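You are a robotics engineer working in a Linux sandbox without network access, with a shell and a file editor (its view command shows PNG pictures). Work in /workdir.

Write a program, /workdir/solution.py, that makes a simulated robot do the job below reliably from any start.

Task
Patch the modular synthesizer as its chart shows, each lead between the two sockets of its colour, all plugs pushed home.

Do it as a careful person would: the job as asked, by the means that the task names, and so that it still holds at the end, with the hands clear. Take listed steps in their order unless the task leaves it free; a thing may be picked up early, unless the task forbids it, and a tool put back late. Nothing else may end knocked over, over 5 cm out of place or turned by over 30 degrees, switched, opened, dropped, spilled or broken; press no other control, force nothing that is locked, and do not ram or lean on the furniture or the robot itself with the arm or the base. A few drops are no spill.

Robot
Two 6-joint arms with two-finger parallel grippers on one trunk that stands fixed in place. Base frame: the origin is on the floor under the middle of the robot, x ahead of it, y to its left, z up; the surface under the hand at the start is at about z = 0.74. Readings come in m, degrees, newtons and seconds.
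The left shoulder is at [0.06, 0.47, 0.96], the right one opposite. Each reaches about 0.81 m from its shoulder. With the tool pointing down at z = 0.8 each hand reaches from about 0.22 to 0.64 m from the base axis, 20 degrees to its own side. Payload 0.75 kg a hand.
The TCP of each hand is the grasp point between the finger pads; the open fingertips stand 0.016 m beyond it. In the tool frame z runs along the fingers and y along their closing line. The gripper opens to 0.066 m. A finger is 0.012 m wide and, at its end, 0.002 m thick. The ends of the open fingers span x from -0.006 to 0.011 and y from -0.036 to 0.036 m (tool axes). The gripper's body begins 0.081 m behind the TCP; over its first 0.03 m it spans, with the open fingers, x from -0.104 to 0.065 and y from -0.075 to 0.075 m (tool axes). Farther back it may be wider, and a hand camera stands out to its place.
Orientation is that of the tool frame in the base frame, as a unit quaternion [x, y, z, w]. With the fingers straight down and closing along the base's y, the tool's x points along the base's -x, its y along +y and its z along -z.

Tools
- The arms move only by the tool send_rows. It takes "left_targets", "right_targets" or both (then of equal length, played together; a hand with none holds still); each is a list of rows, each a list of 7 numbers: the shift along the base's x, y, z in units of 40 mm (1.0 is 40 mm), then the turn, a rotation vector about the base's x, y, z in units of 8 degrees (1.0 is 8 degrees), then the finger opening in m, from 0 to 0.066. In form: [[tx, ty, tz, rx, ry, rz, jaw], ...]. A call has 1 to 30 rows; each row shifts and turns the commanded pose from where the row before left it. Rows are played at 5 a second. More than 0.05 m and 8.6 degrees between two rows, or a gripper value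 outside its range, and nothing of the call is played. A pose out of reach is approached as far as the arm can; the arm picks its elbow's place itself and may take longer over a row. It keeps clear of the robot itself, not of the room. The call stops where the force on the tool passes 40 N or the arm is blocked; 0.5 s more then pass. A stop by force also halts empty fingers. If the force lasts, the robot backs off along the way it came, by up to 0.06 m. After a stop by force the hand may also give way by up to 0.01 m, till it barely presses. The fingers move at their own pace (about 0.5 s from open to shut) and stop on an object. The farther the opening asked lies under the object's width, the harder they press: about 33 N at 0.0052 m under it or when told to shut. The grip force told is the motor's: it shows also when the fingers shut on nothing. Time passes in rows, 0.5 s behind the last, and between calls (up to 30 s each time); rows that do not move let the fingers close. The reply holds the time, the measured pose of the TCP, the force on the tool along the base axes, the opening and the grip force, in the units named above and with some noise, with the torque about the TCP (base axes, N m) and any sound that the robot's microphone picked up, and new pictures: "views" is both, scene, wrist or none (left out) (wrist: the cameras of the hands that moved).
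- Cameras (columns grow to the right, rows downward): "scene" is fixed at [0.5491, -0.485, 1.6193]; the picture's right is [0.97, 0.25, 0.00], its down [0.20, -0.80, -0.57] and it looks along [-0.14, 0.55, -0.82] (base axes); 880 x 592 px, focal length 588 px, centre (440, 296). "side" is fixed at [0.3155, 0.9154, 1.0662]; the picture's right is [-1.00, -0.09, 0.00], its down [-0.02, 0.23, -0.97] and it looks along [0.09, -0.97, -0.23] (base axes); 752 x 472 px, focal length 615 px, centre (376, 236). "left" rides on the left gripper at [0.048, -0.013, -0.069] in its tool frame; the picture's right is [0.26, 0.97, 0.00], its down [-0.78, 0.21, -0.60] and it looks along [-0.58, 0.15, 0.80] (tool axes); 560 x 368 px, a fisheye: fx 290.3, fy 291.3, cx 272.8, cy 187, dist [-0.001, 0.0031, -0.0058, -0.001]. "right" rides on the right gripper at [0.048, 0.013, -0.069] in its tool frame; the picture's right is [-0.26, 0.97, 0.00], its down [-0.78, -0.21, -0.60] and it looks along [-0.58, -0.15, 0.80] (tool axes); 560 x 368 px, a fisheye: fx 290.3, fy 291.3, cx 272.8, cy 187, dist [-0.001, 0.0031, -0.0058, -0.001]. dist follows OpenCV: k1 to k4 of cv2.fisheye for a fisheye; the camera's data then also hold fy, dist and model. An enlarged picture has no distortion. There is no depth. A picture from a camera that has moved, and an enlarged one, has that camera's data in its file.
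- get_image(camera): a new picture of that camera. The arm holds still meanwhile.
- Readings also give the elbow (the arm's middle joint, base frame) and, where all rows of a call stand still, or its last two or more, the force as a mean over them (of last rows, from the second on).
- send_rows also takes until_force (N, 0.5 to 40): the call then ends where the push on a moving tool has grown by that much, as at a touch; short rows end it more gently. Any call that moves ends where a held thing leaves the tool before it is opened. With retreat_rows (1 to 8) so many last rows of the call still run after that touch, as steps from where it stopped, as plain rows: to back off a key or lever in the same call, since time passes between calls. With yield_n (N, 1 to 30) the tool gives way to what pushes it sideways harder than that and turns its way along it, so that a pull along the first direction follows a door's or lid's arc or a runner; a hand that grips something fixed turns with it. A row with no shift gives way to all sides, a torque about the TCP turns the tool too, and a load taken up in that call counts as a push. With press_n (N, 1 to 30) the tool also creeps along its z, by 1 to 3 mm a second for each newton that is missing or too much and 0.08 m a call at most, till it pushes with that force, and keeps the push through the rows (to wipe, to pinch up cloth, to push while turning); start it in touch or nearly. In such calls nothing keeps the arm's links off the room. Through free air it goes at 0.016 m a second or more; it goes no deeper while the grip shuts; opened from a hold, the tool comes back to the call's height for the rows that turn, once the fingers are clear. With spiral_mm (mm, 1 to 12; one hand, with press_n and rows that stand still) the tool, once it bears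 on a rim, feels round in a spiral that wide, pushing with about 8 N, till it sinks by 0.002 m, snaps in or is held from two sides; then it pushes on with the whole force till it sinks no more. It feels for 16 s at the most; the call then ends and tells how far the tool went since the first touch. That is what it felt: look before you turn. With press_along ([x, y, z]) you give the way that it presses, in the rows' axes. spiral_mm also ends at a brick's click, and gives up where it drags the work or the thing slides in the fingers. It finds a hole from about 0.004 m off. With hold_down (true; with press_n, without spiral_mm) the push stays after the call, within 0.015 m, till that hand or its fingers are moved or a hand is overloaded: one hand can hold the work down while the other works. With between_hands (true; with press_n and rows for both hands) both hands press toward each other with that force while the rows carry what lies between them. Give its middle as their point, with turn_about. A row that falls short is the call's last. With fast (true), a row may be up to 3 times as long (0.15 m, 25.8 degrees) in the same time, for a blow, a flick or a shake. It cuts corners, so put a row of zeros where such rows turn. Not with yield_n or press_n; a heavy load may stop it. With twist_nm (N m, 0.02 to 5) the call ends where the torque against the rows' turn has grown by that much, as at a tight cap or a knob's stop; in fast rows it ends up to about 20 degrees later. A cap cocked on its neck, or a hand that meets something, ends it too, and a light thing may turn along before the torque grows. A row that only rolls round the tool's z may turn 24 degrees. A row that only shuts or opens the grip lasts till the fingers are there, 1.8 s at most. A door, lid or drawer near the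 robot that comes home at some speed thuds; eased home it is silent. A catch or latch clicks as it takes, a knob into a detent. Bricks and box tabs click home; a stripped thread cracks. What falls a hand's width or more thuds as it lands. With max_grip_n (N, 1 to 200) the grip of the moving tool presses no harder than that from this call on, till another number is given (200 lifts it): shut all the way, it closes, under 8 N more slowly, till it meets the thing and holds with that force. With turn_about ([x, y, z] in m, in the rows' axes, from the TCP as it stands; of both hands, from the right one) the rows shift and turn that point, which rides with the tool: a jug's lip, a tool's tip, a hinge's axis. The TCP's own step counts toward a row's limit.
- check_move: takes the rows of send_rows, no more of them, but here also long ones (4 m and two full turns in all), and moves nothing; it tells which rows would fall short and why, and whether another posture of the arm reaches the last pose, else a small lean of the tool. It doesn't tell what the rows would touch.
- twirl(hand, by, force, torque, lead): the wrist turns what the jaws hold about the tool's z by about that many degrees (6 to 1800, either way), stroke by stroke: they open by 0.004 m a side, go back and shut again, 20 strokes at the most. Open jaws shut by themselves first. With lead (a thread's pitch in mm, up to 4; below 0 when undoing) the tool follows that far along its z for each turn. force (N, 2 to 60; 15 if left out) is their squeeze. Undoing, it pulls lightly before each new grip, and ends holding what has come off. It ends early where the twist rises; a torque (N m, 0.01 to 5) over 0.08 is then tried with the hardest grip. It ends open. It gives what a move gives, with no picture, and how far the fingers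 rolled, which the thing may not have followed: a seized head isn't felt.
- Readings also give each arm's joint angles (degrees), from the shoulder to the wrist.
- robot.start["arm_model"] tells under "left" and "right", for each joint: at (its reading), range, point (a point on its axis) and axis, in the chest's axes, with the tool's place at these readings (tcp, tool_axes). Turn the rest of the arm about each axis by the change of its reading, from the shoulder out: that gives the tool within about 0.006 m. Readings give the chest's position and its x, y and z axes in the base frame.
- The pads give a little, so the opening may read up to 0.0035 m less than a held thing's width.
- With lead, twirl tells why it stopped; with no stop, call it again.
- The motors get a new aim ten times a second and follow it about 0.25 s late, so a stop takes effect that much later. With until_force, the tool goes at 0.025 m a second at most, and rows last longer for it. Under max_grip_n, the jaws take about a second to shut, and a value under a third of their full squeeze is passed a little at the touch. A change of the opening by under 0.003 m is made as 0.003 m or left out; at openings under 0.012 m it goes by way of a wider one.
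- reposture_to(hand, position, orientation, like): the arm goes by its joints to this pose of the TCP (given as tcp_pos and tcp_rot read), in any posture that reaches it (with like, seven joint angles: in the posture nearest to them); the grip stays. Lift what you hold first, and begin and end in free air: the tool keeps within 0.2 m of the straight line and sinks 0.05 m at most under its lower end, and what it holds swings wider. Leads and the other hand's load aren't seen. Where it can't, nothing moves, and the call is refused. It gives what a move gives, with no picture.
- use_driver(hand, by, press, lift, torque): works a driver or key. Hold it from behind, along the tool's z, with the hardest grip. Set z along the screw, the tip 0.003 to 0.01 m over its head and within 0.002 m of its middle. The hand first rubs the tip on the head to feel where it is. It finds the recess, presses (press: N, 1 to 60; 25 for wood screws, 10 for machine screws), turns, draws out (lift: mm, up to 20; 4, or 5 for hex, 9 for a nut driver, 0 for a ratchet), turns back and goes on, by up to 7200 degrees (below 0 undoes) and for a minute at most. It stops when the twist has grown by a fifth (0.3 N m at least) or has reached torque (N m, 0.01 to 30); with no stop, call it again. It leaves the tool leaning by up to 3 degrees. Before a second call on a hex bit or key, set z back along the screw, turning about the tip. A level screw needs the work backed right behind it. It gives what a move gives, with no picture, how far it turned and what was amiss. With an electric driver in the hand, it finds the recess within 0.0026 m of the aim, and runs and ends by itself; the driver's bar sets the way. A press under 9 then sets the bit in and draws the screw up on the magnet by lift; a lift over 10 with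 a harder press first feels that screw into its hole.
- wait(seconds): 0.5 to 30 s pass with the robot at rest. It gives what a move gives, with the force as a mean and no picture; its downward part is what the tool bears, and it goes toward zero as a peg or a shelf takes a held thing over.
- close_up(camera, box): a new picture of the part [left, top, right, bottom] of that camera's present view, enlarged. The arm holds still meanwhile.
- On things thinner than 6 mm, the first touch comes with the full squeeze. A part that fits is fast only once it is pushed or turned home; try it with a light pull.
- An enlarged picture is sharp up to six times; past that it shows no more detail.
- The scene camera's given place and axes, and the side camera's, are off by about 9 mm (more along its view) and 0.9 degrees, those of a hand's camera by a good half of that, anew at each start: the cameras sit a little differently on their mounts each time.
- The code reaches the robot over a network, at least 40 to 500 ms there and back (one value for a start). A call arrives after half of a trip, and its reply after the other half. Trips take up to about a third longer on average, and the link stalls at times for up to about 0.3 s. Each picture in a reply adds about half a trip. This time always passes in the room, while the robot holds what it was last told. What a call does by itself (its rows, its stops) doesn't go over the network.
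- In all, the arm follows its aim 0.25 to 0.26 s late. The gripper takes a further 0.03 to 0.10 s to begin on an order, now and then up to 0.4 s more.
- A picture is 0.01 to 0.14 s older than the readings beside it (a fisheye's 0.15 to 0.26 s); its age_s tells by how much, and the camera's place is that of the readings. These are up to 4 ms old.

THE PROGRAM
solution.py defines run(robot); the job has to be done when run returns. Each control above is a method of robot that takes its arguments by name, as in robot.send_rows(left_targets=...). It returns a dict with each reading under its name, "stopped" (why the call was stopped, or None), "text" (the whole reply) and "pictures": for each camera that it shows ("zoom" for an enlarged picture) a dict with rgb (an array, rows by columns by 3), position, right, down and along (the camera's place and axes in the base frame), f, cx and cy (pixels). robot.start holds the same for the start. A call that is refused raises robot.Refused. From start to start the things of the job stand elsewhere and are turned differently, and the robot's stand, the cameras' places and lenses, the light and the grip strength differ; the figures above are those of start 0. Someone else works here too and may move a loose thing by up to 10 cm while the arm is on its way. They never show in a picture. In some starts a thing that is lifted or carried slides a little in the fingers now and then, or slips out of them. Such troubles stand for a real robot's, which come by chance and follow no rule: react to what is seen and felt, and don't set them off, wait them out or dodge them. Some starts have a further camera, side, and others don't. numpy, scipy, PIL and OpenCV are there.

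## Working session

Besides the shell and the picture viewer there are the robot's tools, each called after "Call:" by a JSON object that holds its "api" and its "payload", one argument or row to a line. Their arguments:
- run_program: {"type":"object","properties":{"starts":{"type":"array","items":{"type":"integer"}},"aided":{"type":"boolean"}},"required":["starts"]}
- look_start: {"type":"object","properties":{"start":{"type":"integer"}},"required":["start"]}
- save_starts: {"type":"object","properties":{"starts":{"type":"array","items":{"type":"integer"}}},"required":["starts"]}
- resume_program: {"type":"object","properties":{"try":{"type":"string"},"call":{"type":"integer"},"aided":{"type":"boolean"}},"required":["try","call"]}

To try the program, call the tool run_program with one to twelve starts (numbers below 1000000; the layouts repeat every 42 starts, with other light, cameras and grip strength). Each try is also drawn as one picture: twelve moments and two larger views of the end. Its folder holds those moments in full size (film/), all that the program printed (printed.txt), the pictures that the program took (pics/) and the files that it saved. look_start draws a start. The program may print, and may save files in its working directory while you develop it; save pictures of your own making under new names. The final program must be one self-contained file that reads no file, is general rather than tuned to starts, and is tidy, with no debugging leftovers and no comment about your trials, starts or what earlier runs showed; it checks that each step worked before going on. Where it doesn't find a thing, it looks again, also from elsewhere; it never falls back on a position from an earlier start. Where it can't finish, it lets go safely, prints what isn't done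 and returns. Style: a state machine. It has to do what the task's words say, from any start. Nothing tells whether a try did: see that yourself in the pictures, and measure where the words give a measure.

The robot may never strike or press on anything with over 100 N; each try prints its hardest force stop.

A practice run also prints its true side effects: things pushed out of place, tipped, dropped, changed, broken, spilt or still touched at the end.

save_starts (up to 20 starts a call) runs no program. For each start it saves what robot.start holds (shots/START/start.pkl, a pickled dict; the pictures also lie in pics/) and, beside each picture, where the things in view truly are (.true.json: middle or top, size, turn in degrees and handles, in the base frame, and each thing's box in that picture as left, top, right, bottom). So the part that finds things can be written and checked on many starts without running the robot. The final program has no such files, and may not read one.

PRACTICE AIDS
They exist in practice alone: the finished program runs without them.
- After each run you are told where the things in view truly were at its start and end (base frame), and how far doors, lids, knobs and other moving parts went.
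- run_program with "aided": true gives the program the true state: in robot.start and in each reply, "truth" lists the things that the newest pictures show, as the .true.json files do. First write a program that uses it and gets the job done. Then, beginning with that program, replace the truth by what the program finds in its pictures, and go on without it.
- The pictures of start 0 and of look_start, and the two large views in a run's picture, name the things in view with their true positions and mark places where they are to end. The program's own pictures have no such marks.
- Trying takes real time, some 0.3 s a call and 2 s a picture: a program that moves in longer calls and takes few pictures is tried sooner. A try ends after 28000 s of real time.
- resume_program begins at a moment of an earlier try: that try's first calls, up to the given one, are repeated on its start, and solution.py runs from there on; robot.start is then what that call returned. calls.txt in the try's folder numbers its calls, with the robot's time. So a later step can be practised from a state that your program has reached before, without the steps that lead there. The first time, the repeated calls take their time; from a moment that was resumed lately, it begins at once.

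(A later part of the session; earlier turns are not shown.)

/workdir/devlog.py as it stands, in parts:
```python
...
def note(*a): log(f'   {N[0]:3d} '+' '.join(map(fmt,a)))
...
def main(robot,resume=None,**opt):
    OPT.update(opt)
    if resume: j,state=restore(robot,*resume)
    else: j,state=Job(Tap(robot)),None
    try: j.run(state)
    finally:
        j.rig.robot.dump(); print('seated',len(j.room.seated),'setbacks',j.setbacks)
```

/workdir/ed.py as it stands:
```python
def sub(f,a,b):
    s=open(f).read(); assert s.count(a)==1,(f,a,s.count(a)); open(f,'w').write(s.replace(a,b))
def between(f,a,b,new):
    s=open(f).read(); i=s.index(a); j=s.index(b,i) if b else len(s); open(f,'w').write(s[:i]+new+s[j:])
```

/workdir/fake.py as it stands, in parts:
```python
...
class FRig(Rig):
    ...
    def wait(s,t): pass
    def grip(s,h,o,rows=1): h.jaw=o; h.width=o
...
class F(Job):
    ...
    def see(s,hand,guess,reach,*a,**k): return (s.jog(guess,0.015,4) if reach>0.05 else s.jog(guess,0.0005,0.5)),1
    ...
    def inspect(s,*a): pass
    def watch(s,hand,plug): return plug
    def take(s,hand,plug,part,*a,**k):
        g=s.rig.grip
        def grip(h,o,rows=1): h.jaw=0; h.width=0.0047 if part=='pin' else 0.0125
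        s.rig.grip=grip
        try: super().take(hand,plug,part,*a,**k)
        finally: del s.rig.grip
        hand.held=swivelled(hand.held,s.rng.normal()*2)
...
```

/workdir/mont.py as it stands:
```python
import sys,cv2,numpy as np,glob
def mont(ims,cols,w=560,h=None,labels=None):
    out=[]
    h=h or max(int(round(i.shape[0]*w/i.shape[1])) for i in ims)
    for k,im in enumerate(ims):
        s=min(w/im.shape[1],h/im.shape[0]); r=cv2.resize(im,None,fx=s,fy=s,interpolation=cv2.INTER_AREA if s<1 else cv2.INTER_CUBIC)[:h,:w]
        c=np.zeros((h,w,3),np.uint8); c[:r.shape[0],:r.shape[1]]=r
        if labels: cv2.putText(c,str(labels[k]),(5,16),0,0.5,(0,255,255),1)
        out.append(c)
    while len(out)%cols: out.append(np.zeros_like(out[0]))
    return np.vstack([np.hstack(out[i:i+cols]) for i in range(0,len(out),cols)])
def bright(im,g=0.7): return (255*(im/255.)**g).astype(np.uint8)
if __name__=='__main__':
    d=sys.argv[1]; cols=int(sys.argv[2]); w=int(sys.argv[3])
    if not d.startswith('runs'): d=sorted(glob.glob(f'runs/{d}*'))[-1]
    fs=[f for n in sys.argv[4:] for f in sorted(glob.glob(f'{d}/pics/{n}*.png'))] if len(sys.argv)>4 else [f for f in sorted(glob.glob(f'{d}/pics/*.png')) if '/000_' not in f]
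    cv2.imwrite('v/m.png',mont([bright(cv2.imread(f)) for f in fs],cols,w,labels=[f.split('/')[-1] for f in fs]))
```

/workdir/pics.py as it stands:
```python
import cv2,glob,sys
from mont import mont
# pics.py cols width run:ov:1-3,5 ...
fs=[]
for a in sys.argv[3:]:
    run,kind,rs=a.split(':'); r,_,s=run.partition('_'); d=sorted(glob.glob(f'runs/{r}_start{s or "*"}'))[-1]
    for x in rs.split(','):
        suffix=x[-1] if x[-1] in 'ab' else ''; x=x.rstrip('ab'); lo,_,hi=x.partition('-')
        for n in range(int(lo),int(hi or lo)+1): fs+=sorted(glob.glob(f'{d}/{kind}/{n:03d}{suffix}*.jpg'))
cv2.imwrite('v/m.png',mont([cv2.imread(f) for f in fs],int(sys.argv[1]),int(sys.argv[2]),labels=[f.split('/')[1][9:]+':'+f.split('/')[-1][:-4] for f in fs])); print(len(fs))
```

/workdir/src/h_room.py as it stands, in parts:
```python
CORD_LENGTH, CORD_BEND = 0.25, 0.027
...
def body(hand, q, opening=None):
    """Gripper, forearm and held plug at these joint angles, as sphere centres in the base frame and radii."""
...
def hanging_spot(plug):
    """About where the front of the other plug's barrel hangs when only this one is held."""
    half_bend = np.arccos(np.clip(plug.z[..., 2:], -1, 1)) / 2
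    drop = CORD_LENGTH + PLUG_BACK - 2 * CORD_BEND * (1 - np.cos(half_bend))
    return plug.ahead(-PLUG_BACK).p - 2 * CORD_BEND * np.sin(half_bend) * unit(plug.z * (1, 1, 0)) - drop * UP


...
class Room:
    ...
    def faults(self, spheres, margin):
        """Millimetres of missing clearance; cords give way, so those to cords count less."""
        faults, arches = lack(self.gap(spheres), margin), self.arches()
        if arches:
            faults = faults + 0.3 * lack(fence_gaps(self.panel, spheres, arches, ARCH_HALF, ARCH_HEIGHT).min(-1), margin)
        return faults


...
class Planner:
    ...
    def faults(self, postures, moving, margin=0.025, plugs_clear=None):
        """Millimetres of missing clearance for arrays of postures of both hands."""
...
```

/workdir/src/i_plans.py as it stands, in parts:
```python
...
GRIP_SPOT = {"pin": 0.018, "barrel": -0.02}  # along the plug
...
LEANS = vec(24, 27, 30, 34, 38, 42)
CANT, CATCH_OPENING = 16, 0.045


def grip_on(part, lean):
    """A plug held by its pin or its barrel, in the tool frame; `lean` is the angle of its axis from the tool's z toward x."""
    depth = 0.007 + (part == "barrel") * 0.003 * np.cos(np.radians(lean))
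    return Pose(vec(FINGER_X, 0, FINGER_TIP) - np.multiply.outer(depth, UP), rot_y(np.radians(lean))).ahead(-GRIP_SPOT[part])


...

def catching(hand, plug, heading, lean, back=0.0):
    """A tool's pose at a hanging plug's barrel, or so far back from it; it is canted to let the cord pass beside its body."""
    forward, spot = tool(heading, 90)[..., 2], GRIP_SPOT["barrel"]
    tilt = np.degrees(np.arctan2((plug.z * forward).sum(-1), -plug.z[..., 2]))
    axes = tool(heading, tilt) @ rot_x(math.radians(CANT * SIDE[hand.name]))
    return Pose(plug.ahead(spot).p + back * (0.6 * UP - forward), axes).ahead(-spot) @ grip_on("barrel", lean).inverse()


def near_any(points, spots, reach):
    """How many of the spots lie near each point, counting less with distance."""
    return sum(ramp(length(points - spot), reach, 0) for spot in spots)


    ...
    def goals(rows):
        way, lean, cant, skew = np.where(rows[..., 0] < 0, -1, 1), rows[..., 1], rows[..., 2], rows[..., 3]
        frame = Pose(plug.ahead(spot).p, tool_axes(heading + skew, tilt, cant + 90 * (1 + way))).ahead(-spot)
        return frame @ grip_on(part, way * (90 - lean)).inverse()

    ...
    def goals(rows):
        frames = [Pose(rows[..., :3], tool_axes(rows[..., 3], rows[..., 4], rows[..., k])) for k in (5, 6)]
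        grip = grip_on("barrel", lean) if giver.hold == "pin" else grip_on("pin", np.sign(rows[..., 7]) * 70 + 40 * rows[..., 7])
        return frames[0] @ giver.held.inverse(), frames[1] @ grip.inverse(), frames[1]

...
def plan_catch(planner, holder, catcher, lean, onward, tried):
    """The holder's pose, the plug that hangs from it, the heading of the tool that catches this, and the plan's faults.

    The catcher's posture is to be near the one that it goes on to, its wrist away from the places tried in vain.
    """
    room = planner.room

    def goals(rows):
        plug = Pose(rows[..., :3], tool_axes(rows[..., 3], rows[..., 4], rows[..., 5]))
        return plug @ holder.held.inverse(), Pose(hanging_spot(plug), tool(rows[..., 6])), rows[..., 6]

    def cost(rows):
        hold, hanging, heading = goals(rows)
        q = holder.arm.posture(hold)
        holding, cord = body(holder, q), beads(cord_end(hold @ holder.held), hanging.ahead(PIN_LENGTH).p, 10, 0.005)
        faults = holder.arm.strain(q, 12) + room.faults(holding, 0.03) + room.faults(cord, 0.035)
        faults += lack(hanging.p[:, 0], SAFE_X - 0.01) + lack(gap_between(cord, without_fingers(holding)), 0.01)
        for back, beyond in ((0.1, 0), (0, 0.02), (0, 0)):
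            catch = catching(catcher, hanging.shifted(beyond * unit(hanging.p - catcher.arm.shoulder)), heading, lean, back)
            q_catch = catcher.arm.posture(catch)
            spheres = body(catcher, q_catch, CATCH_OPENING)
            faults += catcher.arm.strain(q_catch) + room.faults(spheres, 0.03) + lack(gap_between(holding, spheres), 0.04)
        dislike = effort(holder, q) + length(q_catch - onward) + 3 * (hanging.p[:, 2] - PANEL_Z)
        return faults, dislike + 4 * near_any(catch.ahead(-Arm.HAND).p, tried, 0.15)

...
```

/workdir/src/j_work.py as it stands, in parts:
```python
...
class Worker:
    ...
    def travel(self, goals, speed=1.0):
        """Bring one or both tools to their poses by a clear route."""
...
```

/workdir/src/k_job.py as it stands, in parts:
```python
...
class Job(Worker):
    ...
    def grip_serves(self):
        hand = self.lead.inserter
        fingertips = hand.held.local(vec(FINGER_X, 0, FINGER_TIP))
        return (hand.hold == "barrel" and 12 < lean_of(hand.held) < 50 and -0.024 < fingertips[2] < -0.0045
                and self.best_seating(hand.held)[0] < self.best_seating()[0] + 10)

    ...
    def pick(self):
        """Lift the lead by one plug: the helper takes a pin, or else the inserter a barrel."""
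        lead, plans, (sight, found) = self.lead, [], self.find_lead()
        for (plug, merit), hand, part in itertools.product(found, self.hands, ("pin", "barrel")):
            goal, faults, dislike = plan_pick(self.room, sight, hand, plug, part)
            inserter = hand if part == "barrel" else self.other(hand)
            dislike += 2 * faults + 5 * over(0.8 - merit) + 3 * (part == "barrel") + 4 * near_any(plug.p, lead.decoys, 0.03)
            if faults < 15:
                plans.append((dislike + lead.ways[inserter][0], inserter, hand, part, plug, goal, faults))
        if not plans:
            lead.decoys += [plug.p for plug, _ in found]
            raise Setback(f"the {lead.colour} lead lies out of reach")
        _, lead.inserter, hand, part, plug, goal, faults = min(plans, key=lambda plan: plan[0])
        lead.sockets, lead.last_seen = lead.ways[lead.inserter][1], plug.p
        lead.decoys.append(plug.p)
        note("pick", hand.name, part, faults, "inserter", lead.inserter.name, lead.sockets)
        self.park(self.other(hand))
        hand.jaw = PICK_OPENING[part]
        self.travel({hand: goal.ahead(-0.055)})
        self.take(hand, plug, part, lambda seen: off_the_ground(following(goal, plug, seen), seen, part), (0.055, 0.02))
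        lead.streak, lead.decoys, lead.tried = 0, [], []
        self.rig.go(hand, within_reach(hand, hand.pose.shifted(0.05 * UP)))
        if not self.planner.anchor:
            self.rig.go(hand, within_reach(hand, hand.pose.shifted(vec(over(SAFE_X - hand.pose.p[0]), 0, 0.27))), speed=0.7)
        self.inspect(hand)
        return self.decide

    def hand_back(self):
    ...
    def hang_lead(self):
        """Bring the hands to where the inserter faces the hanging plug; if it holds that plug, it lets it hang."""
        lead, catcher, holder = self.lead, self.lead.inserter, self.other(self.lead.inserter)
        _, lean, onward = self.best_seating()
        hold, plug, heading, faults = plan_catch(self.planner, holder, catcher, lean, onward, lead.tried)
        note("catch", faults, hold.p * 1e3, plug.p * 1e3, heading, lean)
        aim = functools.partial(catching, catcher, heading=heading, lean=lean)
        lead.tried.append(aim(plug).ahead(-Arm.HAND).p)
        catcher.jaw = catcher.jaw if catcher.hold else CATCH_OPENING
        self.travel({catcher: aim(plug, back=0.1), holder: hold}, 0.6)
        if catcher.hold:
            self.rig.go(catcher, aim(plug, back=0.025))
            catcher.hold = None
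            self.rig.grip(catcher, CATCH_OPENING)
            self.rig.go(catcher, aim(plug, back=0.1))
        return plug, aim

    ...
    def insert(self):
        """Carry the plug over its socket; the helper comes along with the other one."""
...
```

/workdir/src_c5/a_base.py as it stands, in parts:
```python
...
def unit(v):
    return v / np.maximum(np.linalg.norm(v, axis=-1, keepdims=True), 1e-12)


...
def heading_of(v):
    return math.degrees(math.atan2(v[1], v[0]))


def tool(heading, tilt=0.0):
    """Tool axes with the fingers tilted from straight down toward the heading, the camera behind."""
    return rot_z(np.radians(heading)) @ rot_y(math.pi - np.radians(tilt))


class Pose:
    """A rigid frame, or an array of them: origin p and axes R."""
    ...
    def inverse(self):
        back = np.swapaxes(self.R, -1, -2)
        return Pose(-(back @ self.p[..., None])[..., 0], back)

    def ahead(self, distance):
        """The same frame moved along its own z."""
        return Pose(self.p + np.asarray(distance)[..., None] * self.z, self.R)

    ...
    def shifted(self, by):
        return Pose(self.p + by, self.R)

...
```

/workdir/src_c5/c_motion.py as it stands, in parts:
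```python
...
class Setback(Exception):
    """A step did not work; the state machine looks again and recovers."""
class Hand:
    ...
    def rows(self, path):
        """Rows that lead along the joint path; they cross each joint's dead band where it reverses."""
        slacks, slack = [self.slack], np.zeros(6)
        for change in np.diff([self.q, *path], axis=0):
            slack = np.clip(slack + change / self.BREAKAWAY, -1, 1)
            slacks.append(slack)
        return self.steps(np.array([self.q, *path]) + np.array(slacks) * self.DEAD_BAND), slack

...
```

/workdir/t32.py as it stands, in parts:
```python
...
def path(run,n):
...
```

View /workdir/v/m.png

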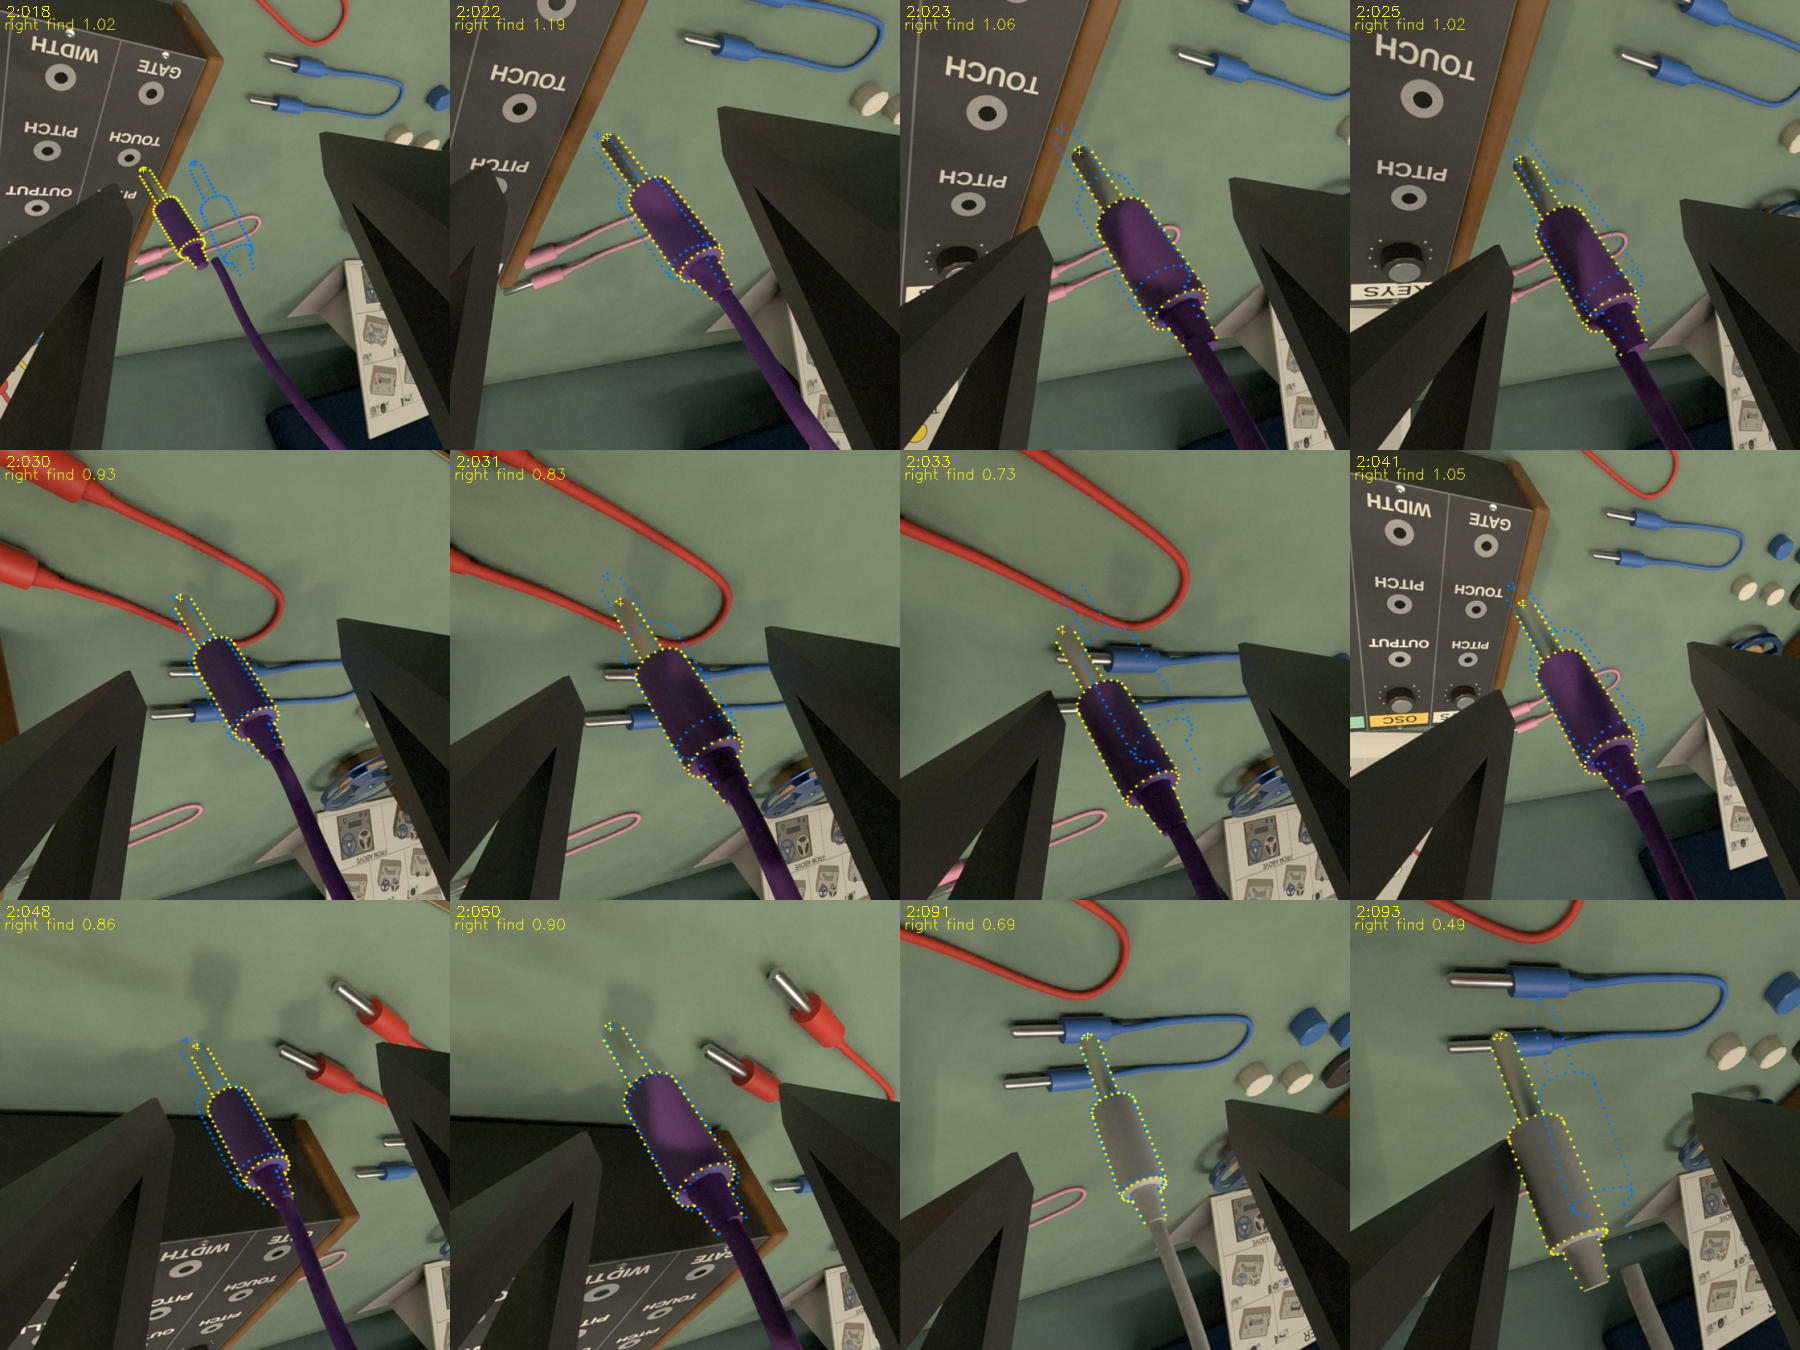

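```bash
cd /workdir && python3 pics.py 4 480 027_2:pk:26,34,42,95
```

```text
8
```

View /workdir/v/m.png

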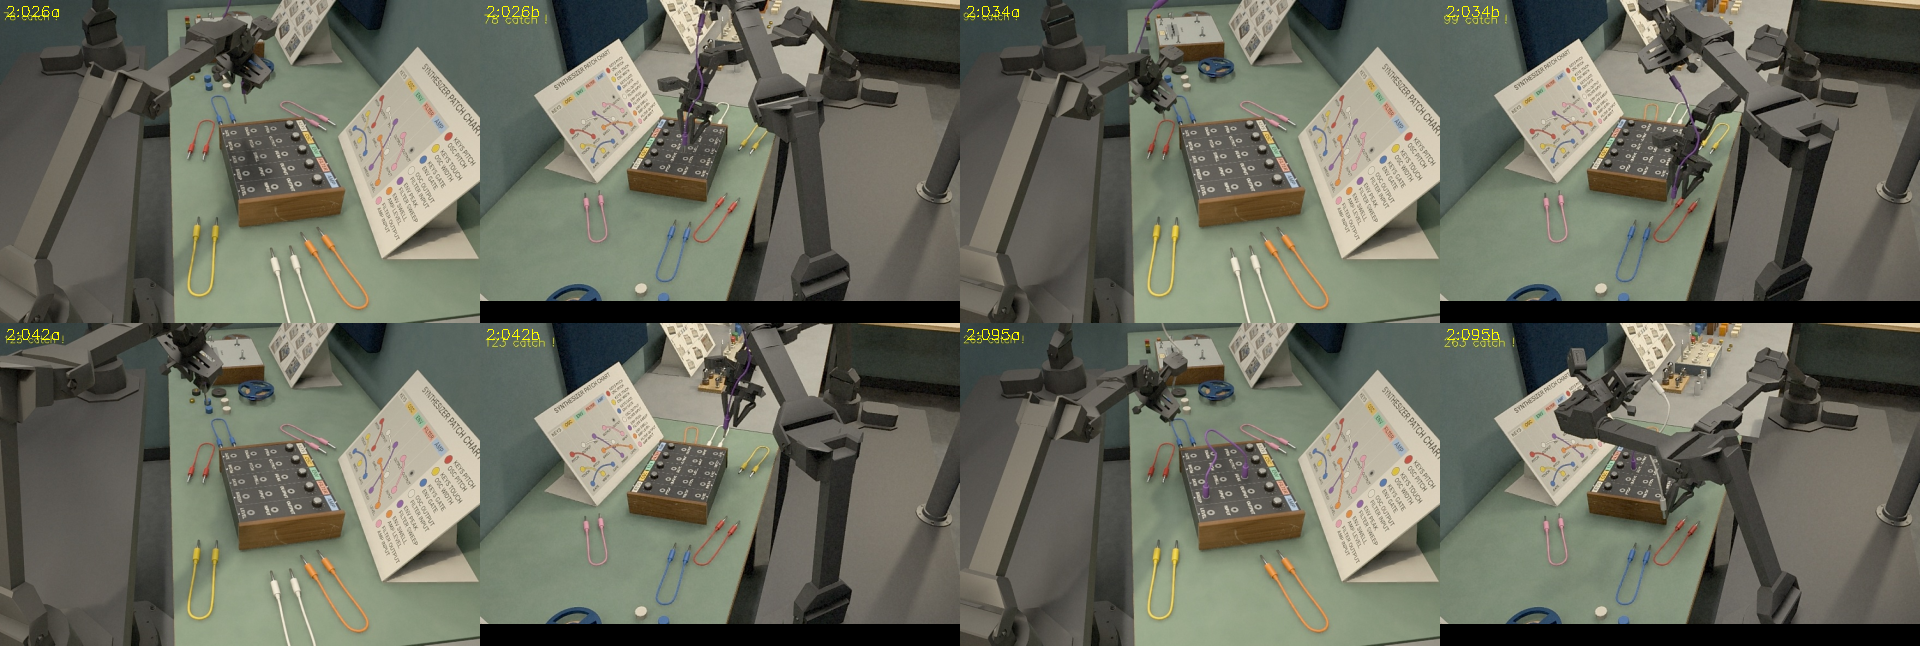

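```bash
cd /workdir && python3 - <<'EOF'
from ed import *
f='src/i_plans.py'
sub(f,"CANT, CATCH_OPENING = 16, 0.045\n","CANT = 18\n")
between(f,'def catching(','def near_any(','''def catching(hand, plug, lean):
    """A tool's pose at a hanging plug's barrel, canted so that the cord passes between a finger and the gripper's body."""
    spot = GRIP_SPOT["barrel"]
    canted = Pose(plug.ahead(spot).p, plug.R @ rot_x(math.radians(CANT * SIDE[hand.name]))).ahead(-spot)
    return canted @ grip_on("barrel", lean).inverse()


def before(goal, plug, back):
    """A catching tool's pose drawn back and up from the hanging plug, which takes it away from the cord."""
    return goal.shifted(back * (plug.R[..., 0] + 0.6 * UP))


''')
sub(f,"the plug that hangs from it, the heading of the tool that catches this, and the plan's faults.","the plug that hangs from it (turned as it is to be caught), and the plan's faults.")
sub(f,"tool(rows[..., 6])), rows[..., 6]\n","tool(rows[..., 6]))\n")
sub(f,"hold, hanging, heading = goals(rows)","hold, hanging = goals(rows)")
sub(f,"catch = catching(catcher, hanging.shifted(beyond * unit(hanging.p - catcher.arm.shoulder)), heading, lean, back)",
      "catch = before(catching(catcher, hanging, lean), hanging, back).shifted(beyond * unit(hanging.p - catcher.arm.shoulder))")
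sub(f,"body(catcher, q_catch, CATCH_OPENING)","body(catcher, q_catch, OPEN)")
f='src/h_room.py'
sub(f,"drop = CORD_LENGTH + PLUG_BACK - 2","drop = CORD_LENGTH + 0.012 + PLUG_BACK - 2")
f='src/k_job.py'
between(f,'        hold, plug, heading, faults = plan_catch','        self.inspect(hand)\n        if not self.grip_serves():\n            raise Setback("the plug sits','''        hold, plug, faults = plan_catch(self.planner, holder, catcher, lean, onward, lead.tried)
        note("catch", faults, hold.p * 1e3, plug.p * 1e3, heading_of(-plug.R[:, 0]), lean)
        goal = catching(catcher, plug, lean)
        lead.tried.append(goal.ahead(-Arm.HAND).p)
        catcher.jaw = catcher.jaw if catcher.hold else OPEN
        self.travel({catcher: before(goal, plug, 0.1), holder: hold}, 0.6)
        if catcher.hold:
            self.rig.go(catcher, before(goal, plug, 0.025))
            catcher.hold = None
            self.rig.grip(catcher, OPEN)
            self.rig.go(catcher, before(goal, plug, 0.1))
        return plug, goal

    def catch(self):
        """The inserter takes the hanging plug by its barrel, at the lean that its socket asks for."""
        hand, (expected, goal) = self.lead.inserter, self.hang_lead()
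        aim = functools.partial(following, goal, expected)
        self.rig.wait(4)
        plug, merit = self.see(hand, expected, 0.06, 0.05, 30)
        note("hanging off by", (plug.p - expected.p) * 1e3, plug.z, f"{merit:.2f}")
        if merit < SEEN:
            raise Setback("the hanging plug cannot be seen")
        self.rig.go(hand, before(aim(plug), expected, 0.04))
        self.take(hand, self.watch(hand, plug), "barrel", aim)
        self.rig.go(hand, before(hand.pose, expected, 0.1))
''')
EOF
cat > solution.py <<'EOF'
import sys; sys.path.insert(0,'/workdir')
from devlog import *
def run(robot): main(robot,peek=('push_home',),stop=lambda j,n:j.setbacks>9)
EOF
timeout 300 python3 fake.py 5 6 v
```

```text
5 [0.48 0.01] 14 92s 
   pink lpin>r 30@55 41@41 
   purple lbarrel>l 20@-43 32@-45 
   white rpin>l !!catch:the left hand cannot reach its aim 31@-48 10@-43 
   orange rpin>l 42@-33 21@-49 
   red lbarrel>l 00@-63 11@-26 
   yellow rpin>l 12@-60 01@-61 
   blue lbarrel>l 22@-2 02@-69
```

Call:
{"api": "run_program", "payload": {
  "starts": [2,4,7,16,6,8]
}}

```text
start 2: the program ran to its end; ended at 1690 s after 989 calls; force stops 1, the hardest at 40 N; side effects: none; picture: runs/028_start2/film.png
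truly, at the start (base frame, m): red synthesizer lead middle [0.345, 0.183, 0.743]; red synthesizer plug middle [0.301, 0.091, 0.747], turned 21.0 degrees; red synthesizer plug middle [0.339, 0.081, 0.747], turned 138.0 degrees; yellow synthesizer lead middle [0.304, -0.289, 0.743]; yellow synthesizer plug middle [0.301, -0.187, 0.747], turned 116.0 degrees; yellow synthesizer plug middle [0.34, -0.194, 0.747], turned 46.0 degrees; blue synthesizer lead middle [0.406, 0.322, 0.743]; blue synthesizer plug middle [0.394, 0.221, 0.747], turned 40.0 degrees; blue synthesizer plug middle [0.434, 0.224, 0.747], turned 157.0 degrees; white synthesizer lead middle [0.469, -0.394, 0.743]; white synthesizer plug middle [0.447, -0.294, 0.747], turned 127.0 degrees; white synthesizer plug middle [0.487, -0.293, 0.747], turned 56.0 degrees; purple synthesizer lead middle [0.532, 0.326, 0.743]; purple synthesizer plug middle [0.495, 0.231, 0.747], turned 26.0 degrees; purple synthesizer plug middle [0.534, 0.224, 0.747], turned 143.0 degrees; orange synthesizer lead middle [0.569, -0.353, 0.743]
truly, at the end (base frame, m): red synthesizer lead middle [0.485, 0.043, 0.914]; red synthesizer plug middle [0.467, 0.01, 0.821], turned -153.0 degrees; red synthesizer plug middle [0.517, 0.066, 0.821], turned -36.0 degrees; yellow synthesizer lead middle [0.436, 0.043, 0.919]; yellow synthesizer plug middle [0.465, 0.064, 0.821], turned -129.0 degrees; yellow synthesizer plug middle [0.415, 0.008, 0.821], turned 115.0 degrees; blue synthesizer lead middle [0.422, 0.01, 0.915]; blue synthesizer plug middle [0.417, -0.046, 0.821], turned 116.0 degrees; blue synthesizer plug middle [0.413, 0.062, 0.821], turned -43.0 degrees; white synthesizer lead middle [0.462, -0.029, 0.858]; white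 synthesizer plug middle [0.472, -0.098, 0.821], turned -111.0 degrees; white synthesizer plug middle [0.519, 0.012, 0.821], turned 80.0 degrees; purple synthesizer lead middle [0.472, -0.093, 0.844]; purple synthesizer plug middle [0.419, -0.1, 0.821], turned 109.0 degrees; purple synthesizer plug middle [0.521, -0.042, 0.821], turned 47.0 degrees; orange synthesizer lead middle [0.461, -0.096, 0.911]
catch: the right hand does not get at the barrel
push_home: stopped in row 4 (right hand): the force on the tool passed its limit at 40 N (the readings are from after the stop); the commanded pose is now the measured one
push_home: the plug is not home
push_home: the plug is not home
catch: the left hand does not get at the barrel
catch: the left hand does not get at the barrel
catch: the left hand does not get at the barrel
push_home: the plug is not home
push_home: the plug is not home
All leads are patched.
seated 14 setbacks 9

start 4: the program ran to its end; ended at 1364 s after 796 calls; force stops 0; side effects: none; picture: runs/028_start4/film.png
truly, at the start (base frame, m): red synthesizer lead middle [0.375, 0.314, 0.743]; red synthesizer plug middle [0.333, 0.221, 0.747], turned 23.0 degrees; red synthesizer plug middle [0.372, 0.212, 0.747], turned 139.0 degrees; yellow synthesizer lead middle [0.454, -0.292, 0.743]; yellow synthesizer plug middle [0.414, -0.199, 0.747], turned 138.0 degrees; yellow synthesizer plug middle [0.453, -0.19, 0.747], turned 67.0 degrees; blue synthesizer lead middle [0.424, 0.401, 0.743]; blue synthesizer plug middle [0.437, 0.3, 0.747], turned 54.0 degrees; blue synthesizer plug middle [0.475, 0.313, 0.747], turned 171.0 degrees; white synthesizer lead middle [0.535, -0.234, 0.743]; white synthesizer plug middle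 [0.499, -0.138, 0.747], turned 136.0 degrees; white synthesizer plug middle [0.539, -0.132, 0.747], turned 65.0 degrees; purple synthesizer lead middle [0.527, 0.385, 0.743]; purple synthesizer plug middle [0.53, 0.283, 0.747], turned 48.0 degrees; purple synthesizer plug middle [0.569, 0.291, 0.747], turned 165.0 degrees; orange synthesizer lead middle [0.686, -0.243, 0.743]
truly, at the end (base frame, m): red synthesizer lead middle [0.549, 0.124, 0.9]; red synthesizer plug middle [0.556, 0.18, 0.821], turned 73.0 degrees; red synthesizer plug middle [0.501, 0.129, 0.821], turned 37.0 degrees; yellow synthesizer lead middle [0.471, 0.146, 0.913]; yellow synthesizer plug middle [0.504, 0.183, 0.821], turned -4.0 degrees; yellow synthesizer plug middle [0.449, 0.132, 0.821], turned 141.0 degrees; blue synthesizer lead middle [0.467, 0.136, 0.912]; blue synthesizer plug middle [0.446, 0.078, 0.821], turned 129.0 degrees; blue synthesizer plug middle [0.452, 0.186, 0.821], turned 7.0 degrees; white synthesizer lead middle [0.522, 0.075, 0.895]; white synthesizer plug middle [0.553, 0.126, 0.821], turned 60.0 degrees; white synthesizer plug middle [0.495, 0.021, 0.821], turned 158.0 degrees; purple synthesizer lead middle [0.501, 0.009, 0.889]; purple synthesizer plug middle [0.55, 0.072, 0.821], turned 97.0 degrees; purple synthesizer plug middle [0.443, 0.024, 0.821], turned 13.0 degrees; orange synthesizer lead middle [0.456, 0.011, 0.853]
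insert: the left hand did not arrive
push_home: the plug is not home
push_home: the plug is not home
All leads are patched.
seated 14 setbacks 3

start 7: the program crashed; ended at 1182 s after 722 calls; force stops 0; side effects: sy yellow a is still touched; picture: runs/028_start7/film.png
truly, at the start (base frame, m): red synthesizer lead middle [0.257, 0.303, 0.743]; red synthesizer plug middle [0.298, 0.21, 0.747], turned -146.0 degrees; red synthesizer plug middle [0.33, 0.233, 0.747], turned -146.0 degrees; yellow synthesizer lead middle [0.287, -0.292, 0.743]; yellow synthesizer plug middle [0.284, -0.19, 0.747], turned 117.0 degrees; yellow synthesizer plug middle [0.324, -0.197, 0.747], turned 46.0 degrees; blue synthesizer lead middle [0.411, 0.344, 0.743]; blue synthesizer plug middle [0.391, 0.244, 0.747], turned 35.0 degrees; blue synthesizer plug middle [0.431, 0.244, 0.747], turned 152.0 degrees; white synthesizer lead middle [0.461, -0.301, 0.743]; white synthesizer plug middle [0.427, -0.205, 0.747], turned 134.0 degrees; white synthesizer plug middle [0.467, -0.199, 0.747], turned 64.0 degrees; purple synthesizer lead middle [0.498, 0.37, 0.743]; purple synthesizer plug middle [0.478, 0.27, 0.747], turned 36.0 degrees; purple synthesizer plug middle [0.518, 0.27, 0.747], turned 153.0 degrees; orange synthesizer lead middle [0.529, -0.32, 0.743]
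truly, at the end (base frame, m): red synthesizer lead middle [0.519, 0.121, 0.915]; red synthesizer plug middle [0.556, 0.127, 0.822], turned 179.0 degrees; red synthesizer plug middle [0.497, 0.08, 0.821], turned -4.0 degrees; yellow synthesizer lead middle [0.266, -0.306, 0.704]; yellow synthesizer plug middle [0.378, -0.257, 0.778], turned 28.0 degrees; blue synthesizer lead middle [0.411, 0.344, 0.743]; blue synthesizer plug middle [0.391, 0.244, 0.747], turned 35.0 degrees; blue synthesizer plug middle [0.431, 0.244, 0.747], turned 152.0 degrees; white synthesizer lead middle [0.48, 0.044, 0.865]; white synthesizer plug middle [0.548, 0.073, 0.821], turned -98.0 degrees; white synthesizer plug middle [0.483, -0.027, 0.821], turned 127.0 degrees; purple synthesizer lead middle [0.488, 0.008, 0.915]; purple synthesizer plug middle [0.541, 0.02, 0.821], turned 116.0 degrees; purple synthesizer plug middle [0.431, -0.02, 0.821], turned -26.0 degrees; orange synthesizer lead middle [0.444, -0.012, 0.914]; orange synthesizer plug middle [0.49, 0.027, 0.821], turned -166.0 degrees
catch: the left hand does not get at the barrel
push_home: the plug is not home
catch: the left hand does not get at the barrel
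catch: the left hand does not get at the barrel
catch: the left hand does not get at the barrel
catch: the hanging plug is out of sight
seated 10 setbacks 6
Traceback (most recent call last):
  File "solution.py", line 3, in run
    def run(robot): main(robot,peek=('push_home',),stop=lambda j,n:j.setbacks>9)
                    ~~~~^^^^^^^^^^^^^^^^^^^^^^^^^^^^^^^^^^^^^^^^^^^^^^^^^^^^^^^^
  File "/workdir/devlog.py", line 79, in main
    try: j.run(state)
         ~~~~~^^^^^^^
  File "/workdir/src/k_job.py", line 23, in run
    state = self.step(state)
  File "/workdir/devlog.py", line 67, in step
    try: nxt=state()
             ~~~~~^^
  File "/workdir/src/k_job.py", line 264, in lay_down
    self.rig.go(hand, lower[np.argmax((gaps < 0.008) | (hand.arm.strain(q, 8) > 0))])
                      ~~~~~^^^^^^^^^^^^^^^^^^^^^^^^^^^^^^^^^^^^^^^^^^^^^^^^^^^^^^^^^
  File "/workdir/src/a_base.py", line 98, in __getitem__
    return Pose(self.p[index], self.R[index])
                               ~~~~~~^^^^^^^
IndexError: index 4 is out of bounds for axis 0 with size 3

start 16: the program ran to its end; ended at 1826 s after 1140 calls; force stops 2, the hardest at 40 N; side effects: none; picture: runs/028_start16/film.png
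truly, at the start (base frame, m): red synthesizer lead middle [0.372, 0.283, 0.743]; red synthesizer plug middle [0.336, 0.188, 0.747], turned 26.0 degrees; red synthesizer plug middle [0.375, 0.181, 0.747], turned 143.0 degrees; yellow synthesizer lead middle [0.447, -0.337, 0.743]; yellow synthesizer plug middle [0.41, -0.242, 0.747], turned 137.0 degrees; yellow synthesizer plug middle [0.449, -0.235, 0.747], turned 65.0 degrees; blue synthesizer lead middle [0.439, 0.369, 0.743]; blue synthesizer plug middle [0.429, 0.268, 0.747], turned 41.0 degrees; blue synthesizer plug middle [0.469, 0.272, 0.747], turned 158.0 degrees; white synthesizer lead middle [0.513, -0.295, 0.743]; white synthesizer plug middle [0.493, -0.195, 0.747], turned 145.0 degrees; white synthesizer plug middle [0.533, -0.195, 0.747], turned 36.0 degrees; purple synthesizer lead middle [0.517, 0.383, 0.743]; purple synthesizer plug middle [0.517, 0.281, 0.747], turned 47.0 degrees; purple synthesizer plug middle [0.556, 0.289, 0.747], turned 164.0 degrees; orange synthesizer lead middle [0.572, -0.32, 0.743]
truly, at the end (base frame, m): red synthesizer lead middle [0.514, 0.088, 0.919]; red synthesizer plug middle [0.54, 0.122, 0.821], turned 108.0 degrees; red synthesizer plug middle [0.489, 0.067, 0.821], turned 43.0 degrees; yellow synthesizer lead middle [0.454, 0.114, 0.897]; yellow synthesizer plug middle [0.488, 0.121, 0.821], turned -107.0 degrees; yellow synthesizer plug middle [0.437, 0.066, 0.821], turned 162.0 degrees; blue synthesizer lead middle [0.452, 0.061, 0.92]; blue synthesizer plug middle [0.438, 0.012, 0.821], turned 145.0 degrees; blue synthesizer plug middle [0.436, 0.12, 0.832], turned -30.0 degrees; white synthesizer lead middle [0.53, 0.038, 0.859]; white synthesizer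 plug middle [0.491, -0.041, 0.821], turned -116.0 degrees; white synthesizer plug middle [0.541, 0.068, 0.821], turned 78.0 degrees; purple synthesizer lead middle [0.505, -0.011, 0.873]; purple synthesizer plug middle [0.542, 0.014, 0.821], turned 102.0 degrees; purple synthesizer plug middle [0.439, -0.042, 0.821], turned 88.0 degrees; orange synthesizer lead middle [0.461, -0.041, 0.916]
catch: stopped in row 5 (left hand): the force on the tool passed its limit at 40 N (the readings are from after the stop); the commanded pose is now the measured one
find_hole: the pin does not find the hole
find_hole: the pin does not find the hole
find_hole: the pin does not find the hole
find_hole: the pin does not find the hole
push_home: the plug is not home
push_home: the plug is not home
push_home: the plug is not home
push_home: the plug is not home
push_home: the plug is not home
seated 13 setbacks 10

start 6: the program ran to its end; ended at 1713 s after 937 calls; force stops 2, the hardest at 40 N; side effects: none; picture: runs/028_start6/film.png
truly, at the start (base frame, m): red synthesizer lead middle [0.332, 0.232, 0.745]; red synthesizer plug middle [0.251, 0.172, 0.747], turned 139.0 degrees; red synthesizer plug middle [0.28, 0.142, 0.747], turned 138.0 degrees; yellow synthesizer lead middle [0.299, -0.403, 0.743]; yellow synthesizer plug middle [0.29, -0.302, 0.747], turned 120.0 degrees; yellow synthesizer plug middle [0.33, -0.306, 0.747], turned 49.0 degrees; blue synthesizer lead middle [0.349, 0.254, 0.745]; blue synthesizer plug middle [0.366, 0.15, 0.747], turned 1.0 degrees; blue synthesizer plug middle [0.407, 0.173, 0.747], turned 23.0 degrees; white synthesizer lead middle [0.425, -0.411, 0.743]; white synthesizer plug middle [0.409, -0.311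, 0.747], turned 124.0 degrees; white synthesizer plug middle [0.449, -0.312, 0.747], turned 53.0 degrees; purple synthesizer lead middle [0.473, 0.245, 0.743]; purple synthesizer plug middle [0.442, 0.148, 0.747], turned 29.0 degrees; purple synthesizer plug middle [0.481, 0.143, 0.747], turned 146.0 degrees; orange synthesizer lead middle [0.525, -0.421, 0.743]
truly, at the end (base frame, m): red synthesizer lead middle [0.395, 0.011, 0.917]; red synthesizer plug middle [0.359, -0.015, 0.821], turned 110.0 degrees; red synthesizer plug middle [0.413, 0.038, 0.821], turned -64.0 degrees; yellow synthesizer lead middle [0.305, 0.033, 0.87]; yellow synthesizer plug middle [0.307, -0.013, 0.821], turned 54.0 degrees; yellow synthesizer plug middle [0.36, 0.039, 0.821], turned 9.0 degrees; blue synthesizer lead middle [0.337, -0.02, 0.903]; blue synthesizer plug middle [0.306, -0.067, 0.821], turned 41.0 degrees; blue synthesizer plug middle [0.308, 0.041, 0.821], turned -103.0 degrees; white synthesizer lead middle [0.401, -0.074, 0.869]; white synthesizer plug middle [0.356, -0.123, 0.821], turned 15.0 degrees; white synthesizer plug middle [0.411, -0.016, 0.821], turned -124.0 degrees; purple synthesizer lead middle [0.372, -0.106, 0.885]; purple synthesizer plug middle [0.41, -0.07, 0.821], turned 180.0 degrees; purple synthesizer plug middle [0.304, -0.121, 0.821], turned -9.0 degrees; orange synthesizer lead middle [0.366, -0.133, 0.887]
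catch: the right hand does not get at the barrel
pick: stopped in row 1 (left hand): the force on the tool passed its limit at 40 N (the readings are from after the stop); the commanded pose is now the measured one
catch: the left hand does not get at the barrel
catch: the left hand does not get at the barrel
catch: the left hand does not get at the barrel
catch: the left hand missed the barrel
hand_over: stopped in row 13 (left hand): the force on the tool passed its limit at 40 N (the readings are from after the stop); the commanded pose is now the measured one
find_hole: the socket cannot be seen
All leads are patched.
seated 14 setbacks 8

start 8: the program ran to its end; ended at 1483 s after 924 calls; force stops 1, the hardest at 40 N; side effects: none; picture: runs/028_start8/film.png
truly, at the start (base frame, m): red synthesizer lead middle [0.259, 0.141, 0.743]; red synthesizer plug middle [0.249, 0.04, 0.747], turned 41.0 degrees; red synthesizer plug middle [0.289, 0.044, 0.747], turned 158.0 degrees; yellow synthesizer lead middle [0.346, -0.435, 0.743]; yellow synthesizer plug middle [0.297, -0.346, 0.747], turned 144.0 degrees; yellow synthesizer plug middle [0.336, -0.334, 0.747], turned 73.0 degrees; blue synthesizer lead middle [0.334, 0.257, 0.743]; blue synthesizer plug middle [0.316, 0.156, 0.747], turned 37.0 degrees; blue synthesizer plug middle [0.356, 0.157, 0.747], turned 154.0 degrees; white synthesizer lead middle [0.429, -0.405, 0.743]; white synthesizer plug middle [0.403, -0.306, 0.747], turned 130.0 degrees; white synthesizer plug middle [0.443, -0.304, 0.747], turned 59.0 degrees; purple synthesizer lead middle [0.482, 0.248, 0.743]; purple synthesizer plug middle [0.433, 0.159, 0.747], turned 18.0 degrees; purple synthesizer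 plug middle [0.471, 0.147, 0.747], turned 135.0 degrees; orange synthesizer lead middle [0.49, -0.39, 0.743]
truly, at the end (base frame, m): red synthesizer lead middle [0.456, -0.01, 0.912]; red synthesizer plug middle [0.457, 0.035, 0.821], turned 116.0 degrees; red synthesizer plug middle [0.41, -0.023, 0.821], turned -140.0 degrees; yellow synthesizer lead middle [0.348, 0.017, 0.881]; yellow synthesizer plug middle [0.405, 0.031, 0.821], turned 93.0 degrees; yellow synthesizer plug middle [0.358, -0.027, 0.821], turned 66.0 degrees; blue synthesizer lead middle [0.322, -0.003, 0.871]; blue synthesizer plug middle [0.354, 0.027, 0.823], turned -100.0 degrees; blue synthesizer plug middle [0.363, -0.081, 0.822], turned 101.0 degrees; white synthesizer lead middle [0.467, -0.087, 0.853]; white synthesizer plug middle [0.419, -0.131, 0.821], turned 68.0 degrees; white synthesizer plug middle [0.462, -0.019, 0.821], turned -159.0 degrees; purple synthesizer lead middle [0.401, -0.086, 0.885]; purple synthesizer plug middle [0.367, -0.135, 0.821], turned -77.0 degrees; purple synthesizer plug middle [0.466, -0.072, 0.821], turned 69.0 degrees; orange synthesizer lead middle [0.407, -0.135, 0.913]
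catch: the right hand does not get at the barrel
catch: the right hand does not get at the barrel
push_home: the plug is not home
push_home: the plug is not home
hand_over: stopped in row 13 (left hand): the force on the tool passed its limit at 40 N (the readings are from after the stop); the commanded pose is now the measured one
insert: the left hand did not arrive
find_hole: the socket cannot be seen
All leads are patched.
seated 14 setbacks 7
```

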